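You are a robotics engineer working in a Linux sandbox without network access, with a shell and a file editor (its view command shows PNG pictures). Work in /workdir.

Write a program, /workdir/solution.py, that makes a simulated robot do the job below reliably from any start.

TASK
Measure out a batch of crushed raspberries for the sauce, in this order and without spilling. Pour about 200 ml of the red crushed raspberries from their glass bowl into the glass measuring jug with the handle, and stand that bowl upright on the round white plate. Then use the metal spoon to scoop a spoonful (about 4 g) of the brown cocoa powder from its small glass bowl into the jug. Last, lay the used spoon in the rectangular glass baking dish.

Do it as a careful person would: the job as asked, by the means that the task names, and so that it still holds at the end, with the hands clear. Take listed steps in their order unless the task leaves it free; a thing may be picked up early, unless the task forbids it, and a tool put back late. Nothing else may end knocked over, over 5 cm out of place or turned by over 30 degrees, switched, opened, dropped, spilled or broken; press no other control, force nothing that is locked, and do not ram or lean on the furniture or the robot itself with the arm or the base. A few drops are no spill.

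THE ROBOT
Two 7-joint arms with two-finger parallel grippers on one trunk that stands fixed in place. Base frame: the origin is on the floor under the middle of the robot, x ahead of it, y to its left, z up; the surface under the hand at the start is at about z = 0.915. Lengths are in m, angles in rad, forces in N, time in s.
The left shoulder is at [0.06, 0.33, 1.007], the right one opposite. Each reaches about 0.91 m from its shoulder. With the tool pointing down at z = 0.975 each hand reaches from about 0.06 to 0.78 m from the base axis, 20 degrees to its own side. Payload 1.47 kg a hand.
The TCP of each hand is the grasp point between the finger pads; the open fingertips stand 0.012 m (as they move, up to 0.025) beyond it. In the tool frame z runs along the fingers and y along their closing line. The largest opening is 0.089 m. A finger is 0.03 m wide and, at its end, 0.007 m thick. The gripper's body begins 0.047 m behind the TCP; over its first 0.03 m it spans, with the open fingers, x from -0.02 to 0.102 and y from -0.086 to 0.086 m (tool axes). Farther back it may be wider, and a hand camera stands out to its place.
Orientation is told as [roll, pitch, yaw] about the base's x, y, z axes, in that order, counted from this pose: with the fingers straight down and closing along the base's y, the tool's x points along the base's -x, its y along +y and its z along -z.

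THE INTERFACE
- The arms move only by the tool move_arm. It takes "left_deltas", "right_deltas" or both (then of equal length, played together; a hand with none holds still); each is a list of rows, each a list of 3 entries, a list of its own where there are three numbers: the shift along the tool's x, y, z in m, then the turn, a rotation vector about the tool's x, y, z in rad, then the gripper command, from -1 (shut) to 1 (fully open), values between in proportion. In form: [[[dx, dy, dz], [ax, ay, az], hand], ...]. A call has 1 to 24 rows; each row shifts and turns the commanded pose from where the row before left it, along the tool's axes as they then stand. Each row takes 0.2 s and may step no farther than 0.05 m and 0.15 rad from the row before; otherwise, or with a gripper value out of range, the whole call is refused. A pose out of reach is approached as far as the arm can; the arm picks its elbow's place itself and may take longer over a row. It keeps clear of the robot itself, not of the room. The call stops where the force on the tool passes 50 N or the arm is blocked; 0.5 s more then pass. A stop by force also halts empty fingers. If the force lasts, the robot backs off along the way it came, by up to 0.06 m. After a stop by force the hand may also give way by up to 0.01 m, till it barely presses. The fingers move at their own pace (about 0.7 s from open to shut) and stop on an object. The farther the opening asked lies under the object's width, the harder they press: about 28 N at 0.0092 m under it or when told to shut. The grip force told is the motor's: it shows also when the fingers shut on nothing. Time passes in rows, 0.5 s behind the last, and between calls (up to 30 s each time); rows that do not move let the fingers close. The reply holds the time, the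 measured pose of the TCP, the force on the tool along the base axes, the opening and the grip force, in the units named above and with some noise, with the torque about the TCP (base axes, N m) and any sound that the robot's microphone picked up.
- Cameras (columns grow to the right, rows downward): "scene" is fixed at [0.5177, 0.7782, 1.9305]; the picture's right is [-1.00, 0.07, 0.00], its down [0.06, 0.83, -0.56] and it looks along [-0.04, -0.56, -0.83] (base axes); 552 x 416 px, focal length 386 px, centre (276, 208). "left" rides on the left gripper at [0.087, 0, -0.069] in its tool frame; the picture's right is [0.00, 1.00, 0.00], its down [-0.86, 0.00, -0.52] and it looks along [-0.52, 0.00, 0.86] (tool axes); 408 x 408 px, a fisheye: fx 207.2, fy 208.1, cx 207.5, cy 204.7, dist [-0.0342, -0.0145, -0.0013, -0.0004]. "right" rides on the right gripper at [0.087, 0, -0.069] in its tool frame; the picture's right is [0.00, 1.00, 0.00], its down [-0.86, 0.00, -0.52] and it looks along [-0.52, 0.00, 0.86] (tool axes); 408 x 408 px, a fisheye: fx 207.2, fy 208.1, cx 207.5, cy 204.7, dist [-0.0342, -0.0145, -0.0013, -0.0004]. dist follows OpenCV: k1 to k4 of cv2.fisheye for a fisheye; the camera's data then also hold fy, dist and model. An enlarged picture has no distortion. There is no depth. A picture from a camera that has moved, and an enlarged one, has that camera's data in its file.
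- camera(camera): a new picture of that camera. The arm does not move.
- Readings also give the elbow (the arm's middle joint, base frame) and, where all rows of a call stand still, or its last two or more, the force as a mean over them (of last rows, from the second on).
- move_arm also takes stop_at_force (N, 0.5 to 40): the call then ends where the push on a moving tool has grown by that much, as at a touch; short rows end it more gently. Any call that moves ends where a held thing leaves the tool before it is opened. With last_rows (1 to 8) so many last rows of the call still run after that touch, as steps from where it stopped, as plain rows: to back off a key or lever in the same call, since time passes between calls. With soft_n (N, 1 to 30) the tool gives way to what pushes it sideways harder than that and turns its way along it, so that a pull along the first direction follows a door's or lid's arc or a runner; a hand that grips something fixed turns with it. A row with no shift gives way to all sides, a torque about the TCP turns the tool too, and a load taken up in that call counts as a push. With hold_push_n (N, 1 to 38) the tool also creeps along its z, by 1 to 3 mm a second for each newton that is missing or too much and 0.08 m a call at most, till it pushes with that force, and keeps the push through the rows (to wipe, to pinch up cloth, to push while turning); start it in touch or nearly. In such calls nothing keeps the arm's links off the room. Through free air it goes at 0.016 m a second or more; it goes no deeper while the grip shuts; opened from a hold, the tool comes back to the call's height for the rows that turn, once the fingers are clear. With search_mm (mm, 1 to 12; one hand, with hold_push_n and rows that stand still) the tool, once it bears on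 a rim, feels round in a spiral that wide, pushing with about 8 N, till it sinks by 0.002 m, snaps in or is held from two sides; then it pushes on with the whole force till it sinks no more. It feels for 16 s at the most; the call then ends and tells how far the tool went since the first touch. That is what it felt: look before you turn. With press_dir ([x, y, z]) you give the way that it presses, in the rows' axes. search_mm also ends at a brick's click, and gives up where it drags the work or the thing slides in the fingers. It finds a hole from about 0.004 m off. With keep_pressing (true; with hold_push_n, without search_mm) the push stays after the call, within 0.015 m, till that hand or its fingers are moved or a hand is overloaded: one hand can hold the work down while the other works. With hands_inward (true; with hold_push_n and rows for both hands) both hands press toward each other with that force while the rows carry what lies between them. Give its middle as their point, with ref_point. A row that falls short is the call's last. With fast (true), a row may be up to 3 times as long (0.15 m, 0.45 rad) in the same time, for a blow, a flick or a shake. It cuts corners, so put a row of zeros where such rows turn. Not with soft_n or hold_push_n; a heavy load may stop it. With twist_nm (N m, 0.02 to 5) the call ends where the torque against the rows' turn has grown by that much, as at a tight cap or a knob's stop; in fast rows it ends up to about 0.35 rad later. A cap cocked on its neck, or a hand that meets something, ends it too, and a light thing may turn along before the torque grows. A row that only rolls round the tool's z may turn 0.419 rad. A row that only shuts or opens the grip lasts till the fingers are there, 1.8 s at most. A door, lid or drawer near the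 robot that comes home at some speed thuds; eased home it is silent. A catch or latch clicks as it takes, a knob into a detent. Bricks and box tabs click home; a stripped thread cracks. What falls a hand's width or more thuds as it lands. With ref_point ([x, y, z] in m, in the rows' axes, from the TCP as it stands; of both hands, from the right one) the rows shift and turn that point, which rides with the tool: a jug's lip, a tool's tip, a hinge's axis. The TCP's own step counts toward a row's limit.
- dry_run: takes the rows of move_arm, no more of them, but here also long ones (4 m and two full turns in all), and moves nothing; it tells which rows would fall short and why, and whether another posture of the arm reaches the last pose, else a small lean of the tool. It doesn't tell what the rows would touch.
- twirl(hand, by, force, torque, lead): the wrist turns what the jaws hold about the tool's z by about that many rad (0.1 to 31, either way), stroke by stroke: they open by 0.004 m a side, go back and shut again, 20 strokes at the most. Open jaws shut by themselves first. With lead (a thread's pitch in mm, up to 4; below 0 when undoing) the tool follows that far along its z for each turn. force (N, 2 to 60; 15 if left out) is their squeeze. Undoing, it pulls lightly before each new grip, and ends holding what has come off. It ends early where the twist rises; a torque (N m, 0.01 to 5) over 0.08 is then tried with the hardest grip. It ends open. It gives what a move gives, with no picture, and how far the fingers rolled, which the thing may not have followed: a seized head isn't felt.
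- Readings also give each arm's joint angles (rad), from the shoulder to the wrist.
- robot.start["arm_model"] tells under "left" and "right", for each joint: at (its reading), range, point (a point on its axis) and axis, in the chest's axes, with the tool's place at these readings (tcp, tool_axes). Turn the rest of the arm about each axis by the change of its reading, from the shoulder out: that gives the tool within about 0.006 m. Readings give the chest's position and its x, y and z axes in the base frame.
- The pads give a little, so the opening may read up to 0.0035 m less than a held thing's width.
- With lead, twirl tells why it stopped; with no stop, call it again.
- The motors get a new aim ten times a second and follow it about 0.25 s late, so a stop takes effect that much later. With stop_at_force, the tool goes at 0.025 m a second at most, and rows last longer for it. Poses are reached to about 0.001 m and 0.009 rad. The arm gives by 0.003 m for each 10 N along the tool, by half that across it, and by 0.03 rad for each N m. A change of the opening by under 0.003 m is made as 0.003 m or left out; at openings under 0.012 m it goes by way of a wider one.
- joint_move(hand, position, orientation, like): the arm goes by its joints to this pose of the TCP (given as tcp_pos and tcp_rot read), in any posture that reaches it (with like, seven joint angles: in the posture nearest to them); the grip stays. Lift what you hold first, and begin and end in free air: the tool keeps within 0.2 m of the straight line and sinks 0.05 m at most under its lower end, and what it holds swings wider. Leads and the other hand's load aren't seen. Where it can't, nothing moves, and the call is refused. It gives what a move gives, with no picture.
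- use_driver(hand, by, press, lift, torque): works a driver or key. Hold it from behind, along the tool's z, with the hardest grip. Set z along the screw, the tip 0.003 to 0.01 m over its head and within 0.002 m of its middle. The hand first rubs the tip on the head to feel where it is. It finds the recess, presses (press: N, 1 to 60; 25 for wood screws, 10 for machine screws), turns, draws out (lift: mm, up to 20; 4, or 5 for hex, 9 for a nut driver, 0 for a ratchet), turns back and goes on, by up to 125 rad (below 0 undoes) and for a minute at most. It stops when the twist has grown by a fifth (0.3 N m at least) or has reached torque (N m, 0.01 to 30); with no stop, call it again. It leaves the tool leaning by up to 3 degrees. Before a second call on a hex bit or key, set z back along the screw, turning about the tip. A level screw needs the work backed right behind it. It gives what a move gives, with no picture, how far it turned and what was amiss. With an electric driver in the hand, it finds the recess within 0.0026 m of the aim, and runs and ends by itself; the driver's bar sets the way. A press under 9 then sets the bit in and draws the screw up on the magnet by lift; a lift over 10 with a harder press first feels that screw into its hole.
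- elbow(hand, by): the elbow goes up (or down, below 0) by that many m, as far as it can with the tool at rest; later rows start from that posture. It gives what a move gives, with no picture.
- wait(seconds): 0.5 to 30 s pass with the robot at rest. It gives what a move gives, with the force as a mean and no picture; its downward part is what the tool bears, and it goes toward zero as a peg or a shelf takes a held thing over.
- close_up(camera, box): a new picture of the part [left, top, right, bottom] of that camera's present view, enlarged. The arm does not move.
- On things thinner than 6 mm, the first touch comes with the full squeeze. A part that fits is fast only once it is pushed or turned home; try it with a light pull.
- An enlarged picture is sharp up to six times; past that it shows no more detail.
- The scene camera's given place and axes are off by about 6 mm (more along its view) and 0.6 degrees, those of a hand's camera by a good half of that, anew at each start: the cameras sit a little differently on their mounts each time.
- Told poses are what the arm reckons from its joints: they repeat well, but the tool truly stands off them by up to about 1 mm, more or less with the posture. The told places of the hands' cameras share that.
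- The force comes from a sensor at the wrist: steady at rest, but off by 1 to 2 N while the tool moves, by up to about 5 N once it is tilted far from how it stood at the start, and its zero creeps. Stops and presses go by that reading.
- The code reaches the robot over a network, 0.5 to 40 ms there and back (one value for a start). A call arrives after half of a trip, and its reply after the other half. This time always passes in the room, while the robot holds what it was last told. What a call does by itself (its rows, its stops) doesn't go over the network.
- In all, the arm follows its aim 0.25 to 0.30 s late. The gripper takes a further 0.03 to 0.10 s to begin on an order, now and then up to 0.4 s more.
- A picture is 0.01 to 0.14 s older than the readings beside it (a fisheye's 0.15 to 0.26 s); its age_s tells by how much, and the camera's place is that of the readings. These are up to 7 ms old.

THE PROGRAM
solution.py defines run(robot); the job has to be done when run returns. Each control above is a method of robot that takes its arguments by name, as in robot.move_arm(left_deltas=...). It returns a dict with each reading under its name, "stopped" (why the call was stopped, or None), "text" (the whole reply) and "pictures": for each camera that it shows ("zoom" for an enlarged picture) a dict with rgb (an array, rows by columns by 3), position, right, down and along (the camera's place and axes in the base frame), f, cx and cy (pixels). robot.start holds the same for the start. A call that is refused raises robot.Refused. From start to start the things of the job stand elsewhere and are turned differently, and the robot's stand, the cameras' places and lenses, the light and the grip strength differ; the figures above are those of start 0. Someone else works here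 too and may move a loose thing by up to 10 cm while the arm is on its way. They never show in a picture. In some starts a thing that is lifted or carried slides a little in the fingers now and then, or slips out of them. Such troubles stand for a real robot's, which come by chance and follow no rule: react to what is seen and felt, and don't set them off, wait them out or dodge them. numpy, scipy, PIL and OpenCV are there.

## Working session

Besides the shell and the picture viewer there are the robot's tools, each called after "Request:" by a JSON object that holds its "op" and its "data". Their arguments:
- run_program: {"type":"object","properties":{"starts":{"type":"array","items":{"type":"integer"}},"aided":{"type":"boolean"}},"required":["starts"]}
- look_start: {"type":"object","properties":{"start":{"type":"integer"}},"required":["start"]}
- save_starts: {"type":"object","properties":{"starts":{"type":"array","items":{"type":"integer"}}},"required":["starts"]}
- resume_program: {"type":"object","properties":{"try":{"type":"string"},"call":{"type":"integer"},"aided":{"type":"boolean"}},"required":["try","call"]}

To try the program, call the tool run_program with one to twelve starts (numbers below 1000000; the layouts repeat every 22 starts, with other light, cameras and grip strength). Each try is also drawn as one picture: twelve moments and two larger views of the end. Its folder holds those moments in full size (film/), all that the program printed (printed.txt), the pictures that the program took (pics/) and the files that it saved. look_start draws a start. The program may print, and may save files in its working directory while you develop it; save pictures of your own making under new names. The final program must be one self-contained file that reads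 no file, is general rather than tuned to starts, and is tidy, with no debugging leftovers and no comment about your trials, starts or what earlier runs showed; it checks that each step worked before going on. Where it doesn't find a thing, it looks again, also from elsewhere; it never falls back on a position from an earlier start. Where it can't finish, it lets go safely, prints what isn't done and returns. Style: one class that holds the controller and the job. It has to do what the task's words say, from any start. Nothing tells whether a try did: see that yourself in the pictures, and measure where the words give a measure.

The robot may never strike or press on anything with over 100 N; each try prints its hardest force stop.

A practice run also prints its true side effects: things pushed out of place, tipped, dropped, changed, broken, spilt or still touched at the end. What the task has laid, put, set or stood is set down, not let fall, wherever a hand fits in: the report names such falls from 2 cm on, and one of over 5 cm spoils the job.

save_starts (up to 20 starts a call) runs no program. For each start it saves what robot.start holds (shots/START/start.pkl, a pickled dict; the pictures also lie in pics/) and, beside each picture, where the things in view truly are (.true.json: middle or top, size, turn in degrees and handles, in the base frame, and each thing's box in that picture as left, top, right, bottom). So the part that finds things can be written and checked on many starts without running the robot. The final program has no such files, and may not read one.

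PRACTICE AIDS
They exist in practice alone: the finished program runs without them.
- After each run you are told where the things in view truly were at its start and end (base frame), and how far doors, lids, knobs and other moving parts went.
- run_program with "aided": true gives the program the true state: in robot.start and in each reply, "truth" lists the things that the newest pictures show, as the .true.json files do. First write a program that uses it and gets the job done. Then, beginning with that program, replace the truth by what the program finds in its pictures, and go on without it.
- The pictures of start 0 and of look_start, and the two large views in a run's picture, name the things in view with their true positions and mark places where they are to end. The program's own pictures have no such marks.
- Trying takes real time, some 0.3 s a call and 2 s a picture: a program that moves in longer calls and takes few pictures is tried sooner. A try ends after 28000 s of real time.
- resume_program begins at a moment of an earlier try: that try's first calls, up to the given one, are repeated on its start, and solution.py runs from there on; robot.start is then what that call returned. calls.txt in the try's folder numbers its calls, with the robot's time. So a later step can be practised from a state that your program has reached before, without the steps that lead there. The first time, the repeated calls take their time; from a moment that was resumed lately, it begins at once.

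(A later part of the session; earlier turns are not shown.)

```bash
cd /workdir; cat src/d_job.py; cat dev.py
```

```text
    # --------------------------------------------------------------- handling

    def check_hold(self):
        """Raise if the fingers have lost their load."""
        if self.held and (self.now[self.hand + "_gripper_width"] < 0.0015 or "left the tool" in (self.now.get("stopped") or "")):
            name = self.held
            self.leave(self.in_hand(), COUNTER)
            self.lost.add(name)
            raise RuntimeError(f"the {name} slipped out of the fingers")

    def slipping(self):
        """Whether the held thing has slid so far that it should be set down and taken anew."""
        change = np.linalg.inv(self.first_grip) @ self.grip
        shift, angle = (self.grip - self.first_grip)[:3, 3], length(turn_vector(change[:3, :3]))
        if self.held == "bowl":
            return self.regrips < 3 and (shift[2] > 0.01 or angle > 0.125)
        return self.regrips < 6 and not self.load and (length(shift) > 0.02 or angle > 0.3)

    def move(self, hand, way, **options):
        stopped = self.follow(hand, way, **options)
        self.check_hold()
        if stopped:
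            raise RuntimeError(stopped)

    def go(self, hand, posture):
        arrived = self.travel(hand, posture)
        self.check_hold()
        if not arrived:
            raise RuntimeError(f"the {hand} arm found no free way")

    def carry(self, way, **options):
        """Lead the held thing through the poses."""
        self.move(self.hand, np.asarray(way) @ self.grip, **options)

    def leave(self, thing, floor):
        """Note that the held thing now rests below this pose."""
        place = [*thing[:2, 3], floor + RESTING.get(self.held, 0)]
        self.things[self.held], self.held, self.load = pose(place, turn(UP, bearing(thing[:3, 0]))), None, 0.0

    def pick_up(self, name, hand, grip, thing, posture):
        """Take a thing that stands at this pose, unless it turns out to have been moved."""
        opening, least, most, hover, near = PINCH[name]
        self.park(HANDS[hand == "left"])
        self.things[name], self.opening[hand] = thing, opening
        self.go(hand, posture)

        def over(height):
            return self.things[name] @ pose(height * self.approach(name)) @ grip

        for height in (hover, near):
            self.move(hand, [over(height)], speed=0.08)
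            if not self.look(name):
                return self.move(hand, [self.shifted(hand, (hover - height) * UP)])
            if name == "bowl" and not self.fills:
                self.fills = [(volume, 3) for volume in self.contents(name, [hand])]
        if name == "bowl" and not self.fills:
            self.fills = [(volume, 1) for volume in self.contents(name, CAMERAS)]
            if not self.fills:
                raise RuntimeError("the level in the bowl does not show")
        self.move(hand, [over(near)], speed=0.08)
        if name == "bowl":
            self.move(hand, [over(0)], speed=0.025, stop_at_force=6)
        else:
            self.move(hand, [over(0.006)], speed=0.025, stop_at_force=4)
            self.follow(hand, [over(-0.008)], speed=0.01, stop_at_force=3)
        if not least < self.set_fingers(hand, 0.0) < most:
            self.set_fingers(hand, opening)
            raise RuntimeError(f"no sound grip on the {name}")
        thing = self.things.pop(name)
        self.vacated.setdefault(name, thing)
        self.held, self.hand = name, hand
        self.grip = self.first_grip = np.linalg.inv(thing) @ self.tool(hand)
        self.move(hand, [self.shifted(hand, 0.02 * UP)], speed=0.03)
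        self.carry([self.picking(name, thing[None]).ways[0, -1]], speed=0.08)

    def put_down(self, way):
        """Lower the held thing along the way till it touches, let go and draw back."""
        name, hand, place = self.held, self.hand, way[-1]
        self.carry([*way[:-1], pose(0.012 * UP) @ place], speed=0.06, spin=0.3)
        touched = self.follow(hand, [pose(-0.02 * UP) @ place @ self.grip], speed=0.01, stop_at_force=3)
        self.check_hold()
        if not touched:
            self.carry([way[-2]], speed=0.06)
            raise RuntimeError(f"the {name} met no support")
        self.leave(self.in_hand(), place[2, 3] - RESTING.get(name, 0))
        self.set_fingers(hand, PINCH[name][0])
        self.withdraw(hand, self.things[name][:3, :3] @ self.approach(name))
        self.look(name)
        self.park(hand)

    def withdraw(self, hand, direction):
        """Draw the empty fingers away in about this direction, as far as the arm's reach allows."""
        self.follow(hand, [self.shifted(hand, 0.05 * direction)], speed=0.06)
        self.follow(hand, [self.shifted(hand, 0.03 * (UP + self.inward(hand)))], speed=0.12)

    def bring(self, target, stage, later=()):
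        """Carry the held thing to the start of a stage at the target; gives the index of the way to take."""
        for _ in range(5):
            self.look_in_hand()
            if target and self.slipping():
                raise RuntimeError(f"the {self.held} has slid in the fingers")
            first = stage()
            plan = (self.chain(self.held, self.hand, self.grip, [first, *(step() for step in later)], True)
                    or self.chain(self.held, self.hand, self.grip, [first], True))
            if plan is None:
                self.move(self.hand, [self.shifted(self.hand, 0.012 * (UP + self.inward(self.hand)))], speed=0.06)
                self.raise_elbow(self.hand)
                continue
            _, index, posture = plan
            if first.level:
                for leg in self.transit(self.aim[self.hand], first.ways[index, 0] @ self.grip):
                    self.move(self.hand, leg, speed=0.1, spin=0.4)
                    self.raise_elbow(self.hand)
            else:
                self.go(self.hand, posture)
            if target is None or self.look(target):
                self.look_in_hand()
                if not (target and self.slipping()):
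                    return index
        raise RuntimeError(f"the {self.held} could not be brought to the {target or 'counter'}")

    def set_aside(self, takers):
        resting = self.resting(takers)
        self.put_down(resting.ways[self.bring(None, lambda: resting)])

    def takers(self, name, stages, later):
        """The best grips of each hand for the stages, each with its cost and the stages that it can run through."""
        takers = []
        for hand in HANDS:
            own = []
            for extra, grip in self.grips(name, bool(later)):
                for steps, more in [(stages + later, 0)] + [(stages, 6)] * bool(later):
                    wanted = not own or extra + more < own[0][0] + (7 if later else 1.5)
                    plan = wanted and self.chain(name, hand, grip, steps)
                    if plan:
                        own = sorted(own + [(plan[0] + extra + more, hand, grip, steps)], key=lambda taker: taker[0])
                        break
            takers += own[:3]
        if not takers:
            raise RuntimeError(f"the place for the {name} is out of reach")
        return sorted(takers, key=lambda taker: taker[0])

    def hold_for(self, name, stages, later=()):
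        """Get a thing into a hand that can run through the stages, and if possible through the later ones too.

        Where that hand cannot take it as it lies, or the wrong hand holds it, it is set down in between.
        """
        ready = (self.held and not self.slipping()
                 and self.chain(name, self.hand, self.grip, [stage() for stage in stages], True))
        detour = 3 if name == "spoon" else 20
        for _ in range(7):
            if self.held and ready:
                return
            if not self.held:
                self.look_round()
            takers = self.takers(name, [stage() for stage in stages], [stage() for stage in later])
            if self.held:
                self.regrips, detour = self.regrips + self.slipping(), 20
                self.set_aside(takers)
                continue
            movers = [(takers[0][0] + detour + extra, hand, grip, [])
                      for extra, grip in self.grips(name, name == "bowl") for hand in HANDS]
            lifting, best = self.lifting(name), (np.inf,)
            for cost, hand, grip, steps in takers + movers:
                plan = cost < best[0] and self.chain(name, hand, grip, [lifting] + steps)
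                if plan and cost + 0.5 * plan[0] < best[0]:
                    best = cost + 0.5 * plan[0], bool(steps), hand, grip, lifting.ways[plan[1], 1], plan[2]
            if len(best) == 1:
                raise RuntimeError(f"the {name} is out of reach")
            ready = best[1]
            self.pick_up(name, *best[2:])
        raise RuntimeError(f"the {name} could not be taken")

    # ---------------------------------------------------------------- the job

    def fill(self):
        """The ml that the bowl held at first: the weighted mean of those estimates that agree."""
        volumes, weights = np.transpose(self.fills)
        middle = volumes[np.argmin(np.abs(volumes - volumes[:, None]) @ weights)]
        return np.average(volumes, weights=weights * (np.abs(volumes - middle) < 30))

    def poured(self):
        return self.fill() - self.kept if self.fills else 0.0

    def pour(self):
        """Tilt the bowl as far as its fill calls for, read the level in the jug, and tilt on for the rest."""
        if self.poured() > BATCH - 10:
            return
        self.hold_for("bowl", [self.pouring], [self.standing])
        direction, lip = POURS[self.bring("jug", self.pouring, [self.standing])]

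        def tilt():
            return np.degrees(np.arccos(min(self.in_hand()[2, 2], 1)))

        def tilt_to(goal, spin):
            tilts = np.linspace(tilt(), goal, 2 + int(abs(goal - tilt()) / 6))[1:]
            for part in np.array_split(tilts, 1 + int(np.radians(abs(goal - tilt())) / spin / 2.5)):
                self.carry(self.pouring_pose(direction, lip, part), speed=0.08, spin=spin)

        try:
            tilt_to(np.interp(self.fill() + 120, KEPT[::-1], TILTS[::-1]), 0.3)
            if not self.look("jug"):
                raise RuntimeError("the jug has been moved")
            for _ in range(5):
                wanted = BATCH if self.poured() > 0.5 * BATCH else 0.78 * BATCH
                tilt_to(np.interp(self.fill() - wanted, KEPT[::-1], TILTS[::-1]), 0.1)
                for _ in range(3):
                    self.act("wait", seconds=1.5)
                    self.check_hold()
                self.look_in_hand()
                self.kept = min(self.kept, np.interp(tilt(), TILTS, KEPT))
                self.fills += [(volume + self.kept, 1) for volume in self.contents("jug", set(CAMERAS) - {self.hand})]
                if self.poured() > BATCH - 10:
                    return
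        finally:
            if self.held:
                tilt_to(0, 0.4)
        raise RuntimeError("the jug holds too little")

    def stand_bowl(self):
        if self.held or not self.on_plate():
            self.hold_for("bowl", [self.standing])
            index = self.bring("plate", self.standing)
            self.put_down(self.standing().ways[index])
        if not self.on_plate():
            raise RuntimeError("the bowl is not on the middle of the plate")

    def scoop(self):
        """Dip the spoon; if it comes up with too much or too little, lay that back and dip less deep or deeper."""
        self.hold_for("spoon", [self.scooping, self.tipping], [self.laying])
        index = self.bring("cocoa", self.scooping, [self.tipping, self.laying])
        for attempt in range(5):
            if attempt:
                self.carry(self.scooping().ways[index, -2:0:-1], speed=0.04, spin=0.4)
            self.carry(self.scooping().ways[index, 1:], speed=0.03, spin=0.35)
            self.load = SPOONFUL
            self.look_in_hand()
            self.load = self.spoonful()
            lacking = SPOONFUL - self.cocoa - self.load
            if abs(lacking) < 0.75 + 0.15 * attempt:
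                return
            self.depth = np.clip(self.depth + 0.0016 * lacking, -0.008, 0.005)

    def tip(self):
        """Turn the spoon over in the jug; shake it there if some cocoa stays on."""
        index = self.bring("jug", self.tipping, [self.laying])
        self.load = self.spoonful()
        for shake in (0.0, 0.015, 0.025, 0.035):
            way = self.tipping().ways[index]
            self.carry(way[:-1], speed=0.05, spin=0.5)
            self.carry([pose(shake * UP) @ way[-2], way[-2]] * 4, speed=0.2)
            self.carry([way[-1], way[0]], speed=0.05, spin=0.6)
            self.look_in_hand()
            left = min(self.spoonful(), self.load)
            self.cocoa, self.load = self.cocoa + self.load - left, left
            if left < 0.1:
                break
        self.load = 0.0

    def add_cocoa(self):
        for _ in range(3):
            if not self.load:
                self.scoop()
            if self.load:
                self.tip()
            if self.cocoa > 0.65 * SPOONFUL:
                return
        raise RuntimeError("the spoon brings up too little cocoa")

    def lay_spoon(self):
        if self.held or not self.in_dish():
            self.hold_for("spoon", [self.laying])
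            index = self.bring("dish", self.laying)
            self.put_down(self.laying().ways[index])
        if not self.in_dish():
            raise RuntimeError("the spoon does not lie in the dish")

    def recover(self):
        """After a mishap: free the empty hands and find what has gone out of sight."""
        self.act("wait", seconds=0.5)
        for hand in HANDS:
            self.aim[hand] = self.tool(hand)
            if not (self.held and hand == self.hand):
                if self.aim[hand][2, 3] < COUNTER + 0.13:
                    self.set_fingers(hand, 0.03)
                    self.withdraw(hand, UP)
                self.park(hand)
        if self.lost:
            names, self.lost = [name for name in SEARCH if name in self.lost], set()
            self.seek(names)

    def persist(self, step):
        """Try a step till it has worked; gives the last trouble if it never does."""
        trouble = None
        for _ in range(6):
            try:
                if trouble:
                    self.recover()
                return step()
            except (RuntimeError, self.robot.Refused) as error:
                trouble = str(error)
        return trouble

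    def let_go(self):
        """Set down whatever is still held, and draw the hands back."""
        if self.held:
            self.set_aside([(0, self.hand, self.grip, [])])
        for hand in HANDS:
            self.park(hand)

    def work(self):
        steps = {"finding the things": self.survey, "pouring the raspberries": self.pour,
                 "standing the bowl on the plate": self.stand_bowl, "adding the cocoa": self.add_cocoa,
                 "laying the spoon in the dish": self.lay_spoon}
        for number, step in enumerate(steps.values()):
            trouble = self.persist(step)
            if trouble:
                print(f"Stopped: {trouble}. Not done: {', '.join(list(steps)[number:])}.")
                break
        else:
            print(f"Done: the jug holds about {self.poured():.0f} ml of raspberries and {self.cocoa:.1f} g of cocoa.")
        if self.persist(self.let_go) and self.held:
            print(f"The {self.held} could not be set down and is still held.")


def run(robot):
    Cook(robot).work()
import sys,pickle,time,os
from job import *
np.set_printoptions(precision=4,suppress=True,linewidth=200)
T0=time.time()
class Dev(Cook):
    def __init__(s,robot):
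        if 'arm_model' not in robot.start: robot.start['arm_model']=pickle.load(open('/workdir/shots/0/start.pkl','rb'))['arm_model']
        if not set(CAMERAS)<=set(robot.start.get('pictures') or {}): robot.start['pictures']={c:robot.camera(camera=c)['pictures'][c] for c in CAMERAS}
        super().__init__(robot); s.log=[]; s.tr={}; s.note(robot.start)
    WALL=4000
    keep=staticmethod(lambda tag: True)
    def note(s,r):
        for t in r.get('truth',[]) or []: s.tr[t['name']]=t
    def call(s,c,**a):
        if time.time()-T0>s.WALL: raise KeyboardInterrupt
        t=time.time()
        try: r=super().call(c,**a)
        except s.robot.Refused as e: print('REFUSED',c,e); raise
        s.note(r); print(c,getattr(s,'tag',''),s.now['clock'],round(time.time()-t,1),file=open('wall.txt','a'))
        if r.get('stopped'): s.debug('   STOP',c,r['stopped'][:130])
        for k,p in (r.get('pictures') or {}).items() if s.keep(getattr(s,'tag','')) else ():
            s.put(dict(tag=getattr(s,'tag',''),cam=a.get('camera'),kind=k,pic=p,truth=dict(s.tr),state={k:v for k,v in s.now.items() if k not in('pictures','text','truth','arm_model')}))
        return r
    def truth(s,n):
        for k,t in s.tr.items():
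            if n in k: return t
    def know(s):
        for k,n in dict(bowl='empty glass',jug='jug',cocoa='cocoa',plate='plate',dish='dish',spoon='spoon').items():
            t=s.truth(n if n!='dish' else 'baking dish')
            if t is None: continue
            c=np.array(t['centre']); c[2]=t['foot_top_z'][0]; a=np.radians(t['yaw'])
            if k=='jug': c=c+heading(a)*0.027
            s.things[k]=pose(c,turn(UP,a))
    def say(s,h,tag=''):
        l=s.now; T=s.tool(h); A=s.aim[h]
        print(f"{tag} t={l['clock']} {h} p={T[:3,3]} err={((T-A)[:3,3]*1000).round(1)} F={l[h+'_force']} mF={l.get(h+'_mean force')} T={l[h+'_torque']} w={l[h+'_gripper_width']} gf={l[h+'_gripper_force']} q={l[h+'_joint angles']}")
    def cam(s,c,tag=''):
        s.tag=tag; return s.call('camera',camera=c)['pictures'][c]
    def camdata(s,c):
        if c=='scene':
            if not hasattr(s,'scene_'): s.scene_=(s.robot.start.get('pictures') or {}).get('scene') or s.cam('scene')
            return s.scene_
        T=s.tool(c); A=T[:3,:3]@LENS_AXES
        return dict(position=moved(T,LENS),right=A[:,0],down=A[:,1],along=A[:,2],f=207.2,fy=208.1,cx=207.5,cy=204.7,dist=[-0.0342,-0.0145,-0.0013,-0.0004],model='fisheye')
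    def zoom(s,c,P,rad,tag=''):
        s.tag=tag
        cd=s.camdata(c); P=np.array(P,float); u=project(cd,P); k=cd['f']*rad/np.linalg.norm(P-cd['position'])
        W,H=(552,416) if c=='scene' else (408,408)
        box=[int(max(0,u[0]-k)),int(max(0,u[1]-k)),int(min(W,u[0]+k)),int(min(H,u[1]+k))]
        return s.call('close_up',camera=c,box=box)['pictures']['zoom']
    def debug(s,*a): print(f"[{s.now['clock']:.0f}]",*a,file=open('debug.txt','a'))
    def true(s,k):
        t=s.tr.get(dict(bowl='empty glass bowl',jug='glass measuring jug',cocoa='small bowl of cocoa',plate='side plate',dish='glass baking dish',spoon='spoon').get(k))
        if k=='lamp' and s.tr: return s.lamp_truth()
        if t is None: return None
        c=np.array(t['centre']); a=np.radians(t['yaw'])
        if k!='spoon': c[2]=t['foot_top_z'][0]
        if k=='jug': c=c+heading(a)*0.027
        return pose(c,turn(UP,a))
    def err(s,k,T=None):
        t=s.true(k); T=s.things[k] if T is None else T
        if t is None: return ''
        dy=np.degrees(wrap(bearing(T[:3,0])-bearing(t[:3,0])))
        return f"{k}:{((T-t)[:3,3]*1000).round().astype(int).tolist()}"+(f"y{(dy+90)%180-90 if k=='dish' else dy:.0f}" if k in('jug','dish','spoon','lamp') else '')
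    def true3(s,k):
        t=s.tr.get(dict(bowl='empty glass bowl',spoon='spoon')[k])
        if t is None: return ''
        T=s.in_hand(); c=moved(T,[0,0,0.0395 if k=='bowl' else 0])
        return f"err={((c-t['centre'])*1000).round(1)} tilt est {np.degrees(np.arccos(np.clip(T[2,2],-1,1))):.1f} true {t['tilt']}"
    def examine(s,name,guess,half):
        s.tag='ex_'+name; r=super().examine(name,guess,half)
        s.debug('  examine',name,half,round(float(r[0]),2),s.err(name,r[1]),'shift',(length((r[1]-guess)[:3,3])*1000).round()); return r
    def confirm(s,name):
        s.tag='cf_'+name; r=super().confirm(name); s.debug('  confirm',name,r,s.err(name)); return r
    def look_in_hand(s):
        s.tag='ih_'+s.held; g=s.grip; super().look_in_hand(); c=g@np.linalg.inv(s.grip)
        s.debug('  in hand',s.held,s.true3(s.held),'turned',np.degrees(turn_vector(c[:3,:3])).round(1),'w',s.now[s.hand+'_gripper_width'])
    def contents(s,n,c):
        s.tag='L'+n; r=super().contents(n,c); s.debug('  contents',n,np.round(r),'kept',np.round(s.kept)); return r
    def recover(s): s.debug("RECOVER",getattr(s,"why","")); super().recover()
    def persist(s,step):
        def f():
            try: return step()
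            except Exception as e: s.why=repr(e); s.debug('TROUBLE',s.why); raise
        s.debug('STEP',step.__name__,'wall',round(time.time()-T0)); r=super().persist(f)
        if step.__name__=='pour' and s.fills: s.debug('  poured',round(s.fill()-s.kept),'fill',round(s.fill()),'kept',round(s.kept))
        if step.__name__=='survey': s.debug(*[s.err(k) for k in s.things])
        return r
    def look_round(s): s.tag='round'; super().look_round()
    def pick_up(s,name,hand,grip,thing,posture):
        s.debug('pick',name,hand,'tool z',(grip[:3,2]).round(2),'x',grip[:3,0].round(2),'yaw',np.degrees(bearing(thing[:3,0])).round()); super().pick_up(name,hand,grip,thing,posture)
        s.debug('  picked',s.held,s.now[hand+'_gripper_width'],s.now[hand+'_gripper_force'],s.held and s.true3(name))
    def put_down(s,way):
        n=s.held; s.debug('put',n,way[-1][:3,3],np.degrees(bearing(way[-1][:3,0])).round()); super().put_down(way); s.debug('  put done',s.err(n))
    def takers(s,*a):
        t=time.process_time(); r=super().takers(*a); s.debug('takers',[(round(float(c),1),h,g[:3,2].round(2).tolist(),len(st)) for c,h,g,st in r],f'{time.process_time()-t:.1f}s'); return r
    def bring(s,target,*a):
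        s.debug('bring',target); r=super().bring(target,*a); s.debug('  way',r); return r
    def free_spots(s,r):
        o=super().free_spots(r); s.debug('  spots',len(o),o[:4].round(3).tolist()); return o
    def travel(s,hand,goal):
        r=super().travel(hand,goal)
        if not r or np.abs(s.joints(hand)-goal).max()>0.7: s.debug('  travel',hand,r,(s.joints(hand)-goal).round(2))
        return r
    def put(s,e):
        e['mount']=s.mount.get(e['cam']); e['own']=dict(things=dict(s.things),held=s.held,hand=s.hand,grip=s.grip,aim=dict(s.aim),opening=dict(s.opening))
        with open('log.stream','ab') as f: pickle.dump(e,f)
    def save(s): s.debug('END wall',round(time.time()-T0),'cpu',round(time.process_time()))
    def spoonful(s):
        s.tag='brown'; r=super().spoonful(); s.debug('  spoonful',round(float(r),2),'depth',round(float(s.depth),4),'cocoa',round(float(s.cocoa),2)); return r
    def reach(self, hand, goals, preference=0.0):
        """Go to the best of these tool poses; gives its index, or None."""
        goals = np.reshape(goals, (-1, 4, 4))
        q, miss = self.postures(hand, goals)
        merit = self.merit(hand, q, miss)
        score = np.minimum(merit, 0.04) + preference - 0.002 * np.abs(q - self.joints(hand)).max(1)
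        for i in np.argsort(-np.where(merit > 0.005, score, -1))[:3]:
            if merit[i] > 0.005 and self.travel(hand, q[i]):
                return i
        return None

    def eye(s,h,eye,target):
        a=unit(np.array(target)-eye); G=[]
        d0=unit(np.cross(a,np.cross(a,UP+[1e-3,0,0])))
        for r in np.arange(0,6.28,0.3927):
            d=turn(a,r)@d0; R=Rotation.from_matrix(np.c_[np.cross(d,a),d,a]@LENS_AXES.T).as_matrix()
            G.append(pose(np.array(eye)-R@LENS,R))
        i=s.reach(h,np.array(G),0.01*np.cos(np.arange(0,6.28,0.3927)))
        if i is None: print('NO VIEW',h,eye)
        return i
def go(robot,job):
    d=Dev(robot)
    try: job(d)
    except RuntimeError as e: print('FAIL',e); d.debug('FAIL',e)
    except KeyboardInterrupt: print('WALL TIME'); d.debug('WALL TIME')
    finally: d.save()
class Fake:
    Refused=RuntimeError
    def __init__(s,n):
        import json
        s.start=pickle.load(open(f'/workdir/shots/{n}/start.pkl','rb'))
        s.start['truth']=[t for c in ('left','right','scene') for t in json.load(open(f'/workdir/shots/{n}/pics/000_{c}.true.json'))['things']]
def spoon_str(t):
    c=np.array(t['centre']); h=np.array(t['handles'][0]); ft=t['foot_top_z']
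    return f"c={c} yaw={t['yaw']} tilt={t['tilt']} pitch~{np.degrees(np.arcsin(np.clip((h[2]+0.001-c[2])/0.0265,-1,1))):.0f} ext={ft[1]-ft[0]:.3f}"
TIP=np.array([0.095,0,0.003])
def spoon_pose(tip,u,P,roll=0):
    R=turn(UP,bearing(u))@turn([0,1,0],np.radians(P))@turn([1,0,0],np.radians(roll))
    return pose(np.array(tip)-R@TIP,R)
def grab_spoon(d,h,lean=30,back=0.022):
    t=d.truth('spoon'); S=np.array(t['centre']); u=heading(np.radians(t['yaw']))
    lean=np.radians(lean); z=-UP*np.cos(lean)+u*np.sin(lean); R=tool_axes(z,np.cross(-UP,u))
    d.set_fingers(h,0.025)
    G=S-u*back-u*0.025*np.sin(lean); G[2]=0.947
    print('reach',d.reach(h,pose(G+UP*0.06,R)))
    d.follow(h,[pose(G+UP*0.02,R),pose(G,R)],speed=0.08); d.follow(h,[pose(G-UP*0.012,R)],speed=0.01,stop_at_force=3)
    d.set_fingers(h,0); d.say(h,'gripped')
    grip=np.linalg.inv(d.tool(h))@pose(S,turn(UP,bearing(u)))
    d.follow(h,[d.shifted(h,UP*0.12)],speed=0.06); print('lift',spoon_str(d.truth('spoon')))
    return grip
_know=Dev.know
def know(s):
    _know(s)
    s.things['spoon'][2,3]+=0.009
    s.things['lamp']=s.lamp_truth()
Dev.know=know

CLOTH=[(.831,-.141),(.875,-.295),(.72,-.235),(.78,-.19),(.727,-.04),(.826,-.336),(.86,-.285),(.829,-.28),(.87,-.285),(.875,-.285),(.492,-.806),(.87,-.29),(.827,-.241),(.85,-.245),(.86,-.242),(.78,-.19),(.87,-.185),(.82,-.335),(.83,-.235),(.86,-.258),(.865,-.29),(.819,-.296)]
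JUGS={}
def layout_of(s):
    import json
    if not JUGS:
        for n in range(22):
            JUGS[n]=[t['centre'] for t in json.load(open(f'/workdir/shots/{n}/pics/000_scene.true.json'))['things'] if t['name'] in('side plate','spoon')]
    me=np.array([s.truth('side plate')['centre'],s.truth('spoon')['centre']])
    return min(JUGS,key=lambda n:length(np.array(JUGS[n])-me).min())
def lamp_truth(s):
    n=layout_of(s); R=turn(UP,np.radians(-45 if n==10 else 0))
    return pose(np.r_[CLOTH[n],0.915]+R@[-0.027,-0.2435,0],R)
Dev.lamp_truth=lamp_truth
PARK=np.array([-1.31, -0.39, 0, 1.9, 1.25, 2.19, -1.7])
def fake(n):
    d=Dev(Fake(n)); d.know()
    for h in HANDS: d.now[h+'_joint angles']=PARK; d.opening[h]=0.0; d.aim[h]=d.forward(h,PARK)[0][0]
    return d
def true_spoon(d):
    t=d.truth('spoon'); return pose(t['centre'],turn(UP,np.radians(t['yaw'])))
def pick(d,h,lean):
    S=true_spoon(d); g=d.spoon_grip(lean); r=d.chain(h,g,SPOON_BALLS,[d.picking(S)])
    d.set_fingers(h,0.025); assert d.travel(h,r[1])
    S=true_spoon(d)
    d.follow(h,[pose(UP*0.07)@S@g,pose(UP*0.006)@S@g],speed=0.08); d.follow(h,[pose(-UP*0.006)@S@g],speed=0.01,stop_at_force=3)
    d.set_fingers(h,0); g2=np.linalg.inv(S)@d.tool(h); print('gripped',d.now[h+'_gripper_width'],d.now[h+'_gripper_force'],(g2-g)[:3,3])
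    d.follow(h,[d.shifted(h,UP*0.08)],speed=0.06); print('lift',spoon_str(d.truth('spoon')))
    d.load[h]=d.carried(SPOON_BALLS,g2)
    return g2
```

```bash
cd /workdir; cat runs/034_start312/debug.txt | cut -c1-220; ls runs/034_start312 runs/034_start312/film
```

```text
[0] STEP survey wall 0
[40]   examine bowl 0.025 1.13 bowl:[2, -3, 0] shift 2.0
[40]   examine cocoa 0.025 2.34 cocoa:[0, 1, 0] shift 10.0
[40]   examine plate 0.025 2.01 plate:[2, -3, 0] shift 6.0
[40]   examine jug 0.025 2.36 jug:[0, 3, 0]y1 shift 6.0
[40]   examine lamp 0.025 2.04 lamp:[0, 1, 0]y8 shift 7.0
[40]   examine dish 0.025 0.8 dish:[-23, 12, 0]y-3 shift 15.0
[40]   examine dish 0.025 0.79 dish:[-23, -48, 0]y1 shift 14.0
[40]   examine spoon 0.025 1.22 spoon:[-1, 5, 0]y-3 shift 9.0
[64]   examine dish 0.025 0.79 dish:[-27, -15, 0]y3 shift 9.0
[64]   examine dish 0.025 0.51 dish:[459, -638, 0]y-88 shift 7.0
[64]   examine dish 0.025 0.72 dish:[-8, -41, 0]y2 shift 12.0
[64]   examine dish 0.025 0.76 dish:[-48, -39, 0]y1 shift 12.0
[91]   examine dish 0.025 1.15 dish:[-24, 4, 0]y-2 shift 10.0
[91]   examine dish 0.025 0.77 dish:[-24, -34, 0]y0 shift 29.0
[91]   examine dish 0.025 0.87 dish:[-48, -45, 0]y-1 shift 10.0
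[108] bowl:[2, -3, 0] cocoa:[0, 1, 0] plate:[2, -3, 0] jug:[0, 3, 0]y1 lamp:[0, 1, 0]y8 spoon:[-1, 5, 0]y-3 dish:[-24, 4, 0]y-2
[108] STEP pour wall 289
[108] takers [(0.3, 'left', [-0.29, 0.0, -0.96], 2), (0.3, 'left', [-0.29, 0.0, -0.96], 2), (6.0, 'right', [-0.29, 0.0, -0.96], 1), (6.1, 'right', [-0.29, 0.0, -0.96], 1)] 1.0s
[108] pick bowl left tool z [-0.29  0.   -0.96] x [ 0. -1.  0.] yaw 60.0
[115]   confirm bowl True bowl:[-2, 1, 0]
[115]   contents bowl [339.] kept inf
[116]   confirm bowl True bowl:[-2, 1, 0]
[124]   picked bowl 0.0065 27.8 err=[-3.1  1.9  0.5] tilt est 0.0 true 0
[124] bring jug
[124]   in hand bowl err=[-1.7  2.   0.5] tilt est 0.2 true 0 turned [-0.1 -0.2 -0. ] w 0.0065
[128]   confirm jug False jug:[0, 3, 0]y1
[128]   examine jug 0.12 1.51 jug:[1, 6, 0]y-1 shift 4.0
[128]   in hand bowl err=[-0.9  2.5  0.9] tilt est 1.1 true 1 turned [ 0.8  0.8 -0. ] w 0.0047
[128]   way 16
[131]   confirm jug False jug:[1, 6, 0]y-1
[131]   examine jug 0.12 1.65 jug:[0, 6, 0]y-1 shift 1.0
[142]   in hand bowl err=[0.5 0.7 4.9] tilt est 49.6 true 49 turned [ 0.4 -0.3  0. ] w 0.0043
[142]   contents jug [ 88. 155.] kept 180.0
[150]   in hand bowl err=[-0.5  0.4  2.5] tilt est 53.7 true 53 turned [ 0.2  0.6 -0. ] w 0.0043
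[150]   contents jug [182. 211.] kept 143.0
[154]   poured 196 fill 339 kept 143
[154] STEP stand_bowl wall 1358
[154] takers [(0.0, 'left', [-0.29, 0.0, -0.96], 1), (0.0, 'left', [-0.29, 0.0, -0.96], 1), (0.7, 'left', [-0.29, 0.21, -0.94], 1)] 0.5s
[154]   spots 40 [[0.449, -0.189, 0.915, 0.087], [0.413, -0.192, 0.915, 0.08], [0.476, -0.213, 0.915, 0.068], [0.467, -0.156, 0.915, 0.063]]
[154] bring None
[154]   in hand bowl err=[0.1 3.  0.8] tilt est 0.5 true 0 turned [-0.3 -0.5  0. ] w 0.0043
[159]   in hand bowl err=[0.7 2.9 1.9] tilt est 2.8 true 2 turned [ 0.1 -2.8  0. ] w 0.005
[159]   way 244
[159] put bowl [0.4788 0.2973 0.915 ] 60.0
[165]    STOP move_arm stopped in row 7 (left hand): the force on the tool changed by as much as was asked; the commanded pose now lies on the row's line
[168]   confirm bowl True bowl:[-2, -1, 0]
[173]   put done bowl:[-2, -1, 0]
[173] takers [(0.0, 'left', [-0.29, 0.0, -0.96], 1), (0.1, 'left', [-0.29, 0.0, -0.96], 1), (0.7, 'left', [-0.29, 0.21, -0.94], 1)] 0.5s
[173] pick bowl left tool z [-0.29  0.   -0.96] x [0. 1. 0.] yaw 135.0
[179]   confirm bowl True bowl:[-2, 1, 0]
[180]   confirm bowl True bowl:[1, 3, 0]
[188]   picked bowl 0.005 26.6 err=[2.3 3.9 2.5] tilt est 0.0 true 0
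[188] bring plate
[188]   in hand bowl err=[0.9 1.9 1.3] tilt est 0.0 true 0 turned [ 0. -0.  0.] w 0.005
[193]   confirm plate False plate:[2, -3, 0]
[193]   examine plate 0.12 2.08 plate:[3, -1, 0] shift 2.0
[193]   in hand bowl err=[1.2 2.6 1.5] tilt est 0.8 true 0 turned [-0.3  0.7  0. ] w 0.005
[193]   way 34
[193] put bowl [0.7601 0.2579 0.921 ] 150.0
[198]    STOP move_arm stopped in row 9 (left hand): the force on the tool changed by as much as was asked; the commanded pose now lies on the row's line
[202]   confirm bowl True bowl:[2, -1, 0]
[206]   put done bowl:[2, -1, 0]
[206] STEP add_cocoa wall 1513
[206] takers [(0.4, 'left', [0.64, 0.0, -0.77], 3), (6.5, 'right', [0.64, 0.0, -0.77], 2)] 0.8s
[206] pick spoon right tool z [ 0.64  0.   -0.77] x [0.77 0.   0.64] yaw 162.0
[213]   confirm spoon True spoon:[-4, 1, 0]y-0
[214]   confirm spoon True spoon:[-3, 0, 0]y-0
[218]    STOP move_arm stopped in row 5 (right hand): the force on the tool changed by as much as was asked; the commanded pose now lies on the row's lin
[222]   picked spoon 0.0083 28.3 err=[-1.7  2.5  0. ] tilt est 0.0 true 2
[222] takers [(0.4, 'left', [0.64, 0.0, -0.77], 3), (6.5, 'right', [0.64, 0.0, -0.77], 2)] 0.8s
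[222]   spots 40 [[0.455, -0.176, 0.915, 0.103], [0.419, -0.182, 0.915, 0.095], [0.482, -0.2, 0.915, 0.085], [0.473, -0.143, 0.915, 0.081]]
[222] bring None
[222]   in hand spoon err=[-1.7  1.5  0.5] tilt est 0.6 true 2 turned [-0.  -0.6 -0.1] w 0.0083
[230]   in hand spoon err=[-1.7  1.9  2.5] tilt est 4.7 true 4 turned [-0.   4.7 -0.2] w 0.0083
[230]   way 75
[230] put spoon [0.5153 0.2858 0.924 ] 105.0
[234]    STOP move_arm stopped in row 7 (right hand): the force on the tool changed by as much as was asked; the commanded pose now lies on the row's lin
[238]   confirm spoon False spoon:[0, 3, 0]y-0
[238]   examine spoon 0.12 1.59 spoon:[-7, 2, 0]y-5 shift 7.0
[248]   put done spoon:[-7, 2, 0]y-5
[248] takers [(0.4, 'left', [0.64, 0.0, -0.77], 3), (6.5, 'right', [0.64, 0.0, -0.77], 2)] 0.8s
[248] pick spoon left tool z [ 0.64  0.   -0.77] x [0.77 0.   0.64] yaw 100.0
[258]   travel left True [-0.66  0.08  0.77 -0.02 -0.15  0.11  0.11]
[259]   confirm spoon False spoon:[-7, 2, 0]y-5
[259]   examine spoon 0.12 1.5 spoon:[-2, 3, 0]y-0 shift 5.0
[260]   confirm spoon True spoon:[-2, 2, 0]y-0
[264]    STOP move_arm stopped in row 5 (left hand): the force on the tool changed by as much as was asked; the commanded pose now lies on the row's line
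[268]   picked spoon 0.0086 28.3 err=[1.9 1.8 0. ] tilt est 0.0 true 5
[268] bring cocoa
[268]   in hand spoon err=[0.  3.1 0.3] tilt est 0.2 true 5 turned [ 0.   0.2 -0.2] w 0.0086
[270]    STOP move_arm stopped in row 6 (left hand): the held thing left the tool; the commanded pose is now the measured one
[270]   travel left False [-0.84 -0.24  0.77  0.05 -0.44  0.46  0.48]
[270] TROUBLE RuntimeError('the spoon slipped out of the fingers')
[270] RECOVER RuntimeError('the spoon slipped out of the fingers')
[325]   examine spoon 0.025 0.06 spoon:[-571, 521, 0]y103 shift 13.0
[325]   examine spoon 0.025 0.23 spoon:[16, 393, 0]y95 shift 12.0
[325]   examine spoon 0.025 0.11 spoon:[-651, 521, 0]y99 shift 12.0
[325]   examine spoon 0.025 0.0 spoon:[-519, 399, 0]y-72 shift 39.0
[339]   examine spoon 0.025 0.22 spoon:[9, 393, 0]y95 shift 11.0
[339]   examine spoon 0.025 0.09 spoon:[-648, 521, 0]y98 shift 9.0
[339]   examine spoon 0.025 0.0 spoon:[-522, 411, 0]y-86 shift 32.0
[339]   examine spoon 0.025 0.2 spoon:[-93, 407, 0]y-86 shift 25.0
[365]   examine spoon 0.025 0.2 spoon:[8, 401, 0]y97 shift 5.0
[365]   examine spoon 0.025 0.0 spoon:[-523, 412, 0]y-87 shift 32.0
[365]   examine spoon 0.025 0.19 spoon:[-91, 408, 0]y-84 shift 27.0
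[365]   examine spoon 0.025 0.4 spoon:[107, 523, 0]y-175 shift 15.0
[375]   travel left True [ 1.03  0.02 -0.11 -0.08 -0.5   0.67  0.43]
[387]   examine spoon 0.025 0.21 spoon:[6, 391, 0]y94 shift 12.0
[387]   examine spoon 0.025 0.0 spoon:[-522, 411, 0]y-85 shift 32.0
[387]   examine spoon 0.025 0.2 spoon:[-94, 407, 0]y-89 shift 24.0
[387]   examine spoon 0.025 0.38 spoon:[100, 523, 0]y-173 shift 11.0
[419] RECOVER RuntimeError('the spoon slipped out of the fingers')
[420]   examine spoon 0.12 0.04 spoon:[-9, 259, 0]y179 shift 94.0
[420] takers [(0.4, 'left', [0.64, 0.0, -0.77], 3), (6.5, 'right', [0.64, 0.0, -0.77], 2)] 1.0s
[420] TROUBLE RuntimeError('the spoon is out of reach')
[420] RECOVER RuntimeError('the spoon is out of reach')
[424]   examine spoon 0.12 0.04 spoon:[-9, 259, 0]y179 shift 94.0
[424] takers [(0.4, 'left', [0.64, 0.0, -0.77], 3), (6.5, 'right', [0.64, 0.0, -0.77], 2)] 1.0s
[424] TROUBLE RuntimeError('the spoon is out of reach')
[424] RECOVER RuntimeError('the spoon is out of reach')
[427]   examine spoon 0.12 0.05 spoon:[-8, 259, 0]y179 shift 94.0
[427] takers [(0.4, 'left', [0.64, 0.0, -0.77], 3), (6.5, 'right', [0.64, 0.0, -0.77], 2)] 0.9s
[427] TROUBLE RuntimeError('the spoon is out of reach')
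[427] RECOVER RuntimeError('the spoon is out of reach')
[430]   examine spoon 0.12 0.05 spoon:[-8, 259, 0]y179 shift 94.0
[430] takers [(0.4, 'left', [0.64, 0.0, -0.77], 3), (6.5, 'right', [0.64, 0.0, -0.77], 2)] 0.9s
[430] TROUBLE RuntimeError('the spoon is out of reach')
[430] STEP let_go wall 2383
[430] END wall 2383 cpu 80
runs/034_start312:
calls.txt
debug.txt
film
film.png
log.stream
pics
printed.txt
solution.py
wall.txt

runs/034_start312/film:
00_0s.png
01_38s.png
02_60s.png
03_91s.png
04_114s.png
05_158s.png
06_193s.png
07_247s.png
08_310s.png
09_387s.png
10_424s.png
11_430s.png
```

```bash
cd /workdir; for n in 308 310 313 316 318; do echo == $n; grep -E "STEP|TROUBLE|spoonful|contents|poured|END|pick |put " runs/034_start$n/debug.txt | cut -c1-150; done
```

```text
== 308
[0] STEP survey wall 0
[41] STEP pour wall 141
[41] pick bowl left tool z [-0.29  0.   -0.96] x [ 0. -1.  0.] yaw 60.0
[62]   contents bowl [346.] kept inf
[91]   contents jug [132.] kept 197.0
[99]   contents jug [199.] kept 146.0
[103]   poured 197 fill 342 kept 146
[103] STEP stand_bowl wall 1233
[109] put bowl [0.7613 0.1477 0.921 ] 105.0
[124]   put done bowl:[-3, -3, 0]
[124] STEP add_cocoa wall 1348
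[124] pick spoon left tool z [ 0.34  0.   -0.94] x [0.94 0.   0.34] yaw -78.0
[149] put spoon [0.5321 0.0876 0.924 ] -90.0
[163]   put done spoon:[-2, -2, 0]y0
[163] pick spoon left tool z [ 0.64  0.   -0.77] x [0.77 0.   0.64] yaw -90.0
[193]   spoonful 3.14 depth 0.0 cocoa 0.0
[208]   spoonful 5.12 depth 0.0014 cocoa 0.0
[223]   spoonful 6.83 depth -0.0004 cocoa 0.0
[238]   spoonful 4.14 depth -0.0049 cocoa 0.0
[242]   spoonful 4.08 depth -0.0049 cocoa 0.0
[253]   spoonful 0.0 depth -0.0049 cocoa 0.0
[253] STEP lay_spoon wall 1778
[262] put spoon [0.4816 0.4785 0.931 ] -4.0
[274]   put done spoon:[1, -2, 2]y1
[274] STEP let_go wall 1838
[274] END wall 1838 cpu 28
== 310
[0] STEP survey wall 0
[37] STEP pour wall 158
[37] pick bowl left tool z [-0.29  0.   -0.96] x [ 0. -1.  0.] yaw 15.0
[62]   contents bowl [363.] kept inf
[90]   contents jug [108. 125.] kept 216.0
[98]   contents jug [185. 192.] kept 160.0
[106]   contents jug [211. 217.] kept 147.0
[110]   poured 209 fill 356 kept 147
[110] STEP stand_bowl wall 1432
[116] put bowl [0.7448 0.0067 0.921 ] 105.0
[131]   put done bowl:[-2, -4, 0]
[131] STEP add_cocoa wall 1502
[131] pick spoon right tool z [ 0.64  0.   -0.77] x [0.77 0.   0.64] yaw 55.0
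[139] pick spoon right tool z [ 0.64  0.   -0.77] x [0.77 0.   0.64] yaw 57.0
[168]   spoonful 1.34 depth 0.0 cocoa 0.0
[183]   spoonful 3.46 depth 0.0043 cocoa 0.0
[186]   spoonful 3.91 depth 0.0043 cocoa 0.0
[198]   spoonful 0.0 depth 0.0043 cocoa 0.0
[198] STEP lay_spoon wall 1728
[203] put spoon [0.5307 0.1274 0.924 ] 105.0
[219]   put done spoon:[-3, 1, 0]y-2
[219] pick spoon left tool z [ 0.64  0.   -0.77] x [0.77 0.   0.64] yaw 118.0
[246] put spoon [0.5568 0.3869 0.931 ] -6.0
[262]   put done spoon:[-1, -3, 2]y1
[262] STEP let_go wall 1917
[262] END wall 1917 cpu 32
== 313
[0] STEP survey wall 0
[75] STEP pour wall 198
[75] pick bowl right tool z [-0.29  0.   -0.96] x [ 0. -1.  0.] yaw 150.0
[84]   contents bowl [331.] kept inf
[112]   contents jug [175.] kept 179.0
[120]   contents jug [194.] kept 134.0
[125]   poured 201 fill 335 kept 134
[125] STEP stand_bowl wall 1294
[131] put bowl [ 0.6208 -0.0203  0.915 ] 165.0
[150]   put done bowl:[2, 0, 0]
[150] pick bowl right tool z [-0.27  0.37 -0.89] x [0.11 0.93 0.36] yaw -135.0
[177] TROUBLE RuntimeError('the bowl has slid in the fingers')
[186] put bowl [0.6268 0.0277 0.915 ] -60.0
[207]   put done bowl:[1, 4, 0]
[207] pick bowl right tool z [-0.27 -0.37 -0.89] x [ 0.11 -0.93  0.36] yaw -150.0
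[236] put bowl [ 0.8557 -0.0172  0.921 ] 180.0
[253]   put done bowl:[-4, 2, 0]
[253] STEP add_cocoa wall 1712
[253] pick spoon right tool z [ 0.34  0.   -0.94] x [0.94 0.   0.34] yaw -125.0
[278] put spoon [ 0.4988 -0.4465  0.924 ] -60.0
[294]   put done spoon:[3, -2, 0]y-1
[294] pick spoon right tool z [ 0.64  0.   -0.77] x [0.77 0.   0.64] yaw -60.0
[331]   spoonful 3.66 depth 0.0 cocoa 0.0
[334]   spoonful 3.81 depth 0.0 cocoa 0.0
[346]   spoonful 0.0 depth 0.0 cocoa 0.0
[346] STEP lay_spoon wall 2048
[354] put spoon [0.5478 0.294  0.931 ] 11.0
[374]   put done spoon:[8, -3, 2]y6
[374] STEP let_go wall 2120
[374] END wall 2120 cpu 39
== 316
[0] STEP survey wall 0
[39] STEP pour wall 132
[39] pick bowl right tool z [-0.29  0.   -0.96] x [0. 1. 0.] yaw -75.0
[60]   contents bowl [346.] kept inf
[95]   contents jug [120.] kept 200.0
[103]   contents jug [191.] kept 138.0
[108]   poured 199 fill 337 kept 138
[108] STEP stand_bowl wall 1247
[116] put bowl [ 0.8072 -0.001   0.921 ] -150.0
[132]   put done bowl:[2, -1, 0]
[132] STEP add_cocoa wall 1325
[132] pick spoon right tool z [ 0.64  0.   -0.77] x [0.77 0.   0.64] yaw -87.0
[145] TROUBLE RuntimeError('the spoon is out of sight')
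[201] pick spoon right tool z [ 0.64  0.   -0.77] x [0.77 0.   0.64] yaw -84.0
[228] TROUBLE RuntimeError('the spoon has slid in the fingers')
[239] put spoon [ 0.5375 -0.0656  0.924 ] -75.0
[260]   put done spoon:[2, -5, 0]y-2
[260] pick spoon left tool z [ 0.64  0.   -0.77] x [0.77 0.   0.64] yaw -102.0
[278] put spoon [ 0.5885 -0.0716  0.924 ] -75.0
[292]   put done spoon:[-6, -6, 0]y5
[292] pick spoon right tool z [ 0.64  0.   -0.77] x [0.77 0.   0.64] yaw -68.0
[331]   spoonful 0.07 depth 0.0 cocoa 0.0
[346]   spoonful 3.87 depth 0.005 cocoa 0.0
[350]   spoonful 3.16 depth 0.005 cocoa 0.0
[361]   spoonful 0.0 depth 0.005 cocoa 0.0
[361] STEP lay_spoon wall 2103
[372] put spoon [0.4777 0.3873 0.931 ] 104.0
[389]   put done spoon:[-1, -10, 2]y-1
[389] STEP let_go wall 2186
[389] END wall 2186 cpu 36
== 318
[0] STEP survey wall 0
[82] STEP pour wall 209
[82] pick bowl right tool z [-0.29  0.   -0.96] x [0. 1. 0.] yaw 75.0
[91]   contents bowl [339.] kept inf
[121]   contents jug [130.] kept 167.0
[129]   contents jug [187.] kept 140.0
[134]   poured 196 fill 336 kept 140
[134] STEP stand_bowl wall 1329
[142] put bowl [ 0.6448 -0.5158  0.921 ] -90.0
[158]   put done bowl:[-1, 2, 0]
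[158] STEP add_cocoa wall 1401
[158] pick spoon right tool z [-0.64  0.   -0.77] x [-0.77  0.    0.64] yaw -159.0
[170] TROUBLE RuntimeError('the spoon slipped out of the fingers')
[220] pick spoon right tool z [-0.64  0.   -0.77] x [-0.77  0.    0.64] yaw -159.0
[241] put spoon [ 0.2064 -0.6983  0.924 ] 180.0
[251]   put done spoon:[3, 4, 0]y-2
[251] pick spoon right tool z [ 0.64  0.   -0.77] x [0.77 0.   0.64] yaw 178.0
[294]   spoonful 4.85 depth 0.0 cocoa 0.0
[309]   spoonful 5.23 depth -0.0014 cocoa 0.0
[324]   spoonful 5.12 depth -0.0033 cocoa 0.0
[339]   spoonful 3.99 depth -0.0051 cocoa 0.0
[342]   spoonful 4.03 depth -0.0051 cocoa 0.0
[353]   spoonful 0.0 depth -0.0051 cocoa 0.0
[353] STEP lay_spoon wall 2027
[363] put spoon [ 0.7176 -0.2014  0.931 ] -29.0
[383]   put done spoon:[1, -5, 2]y5
[383] STEP let_go wall 2124
[383] END wall 2124 cpu 32
```

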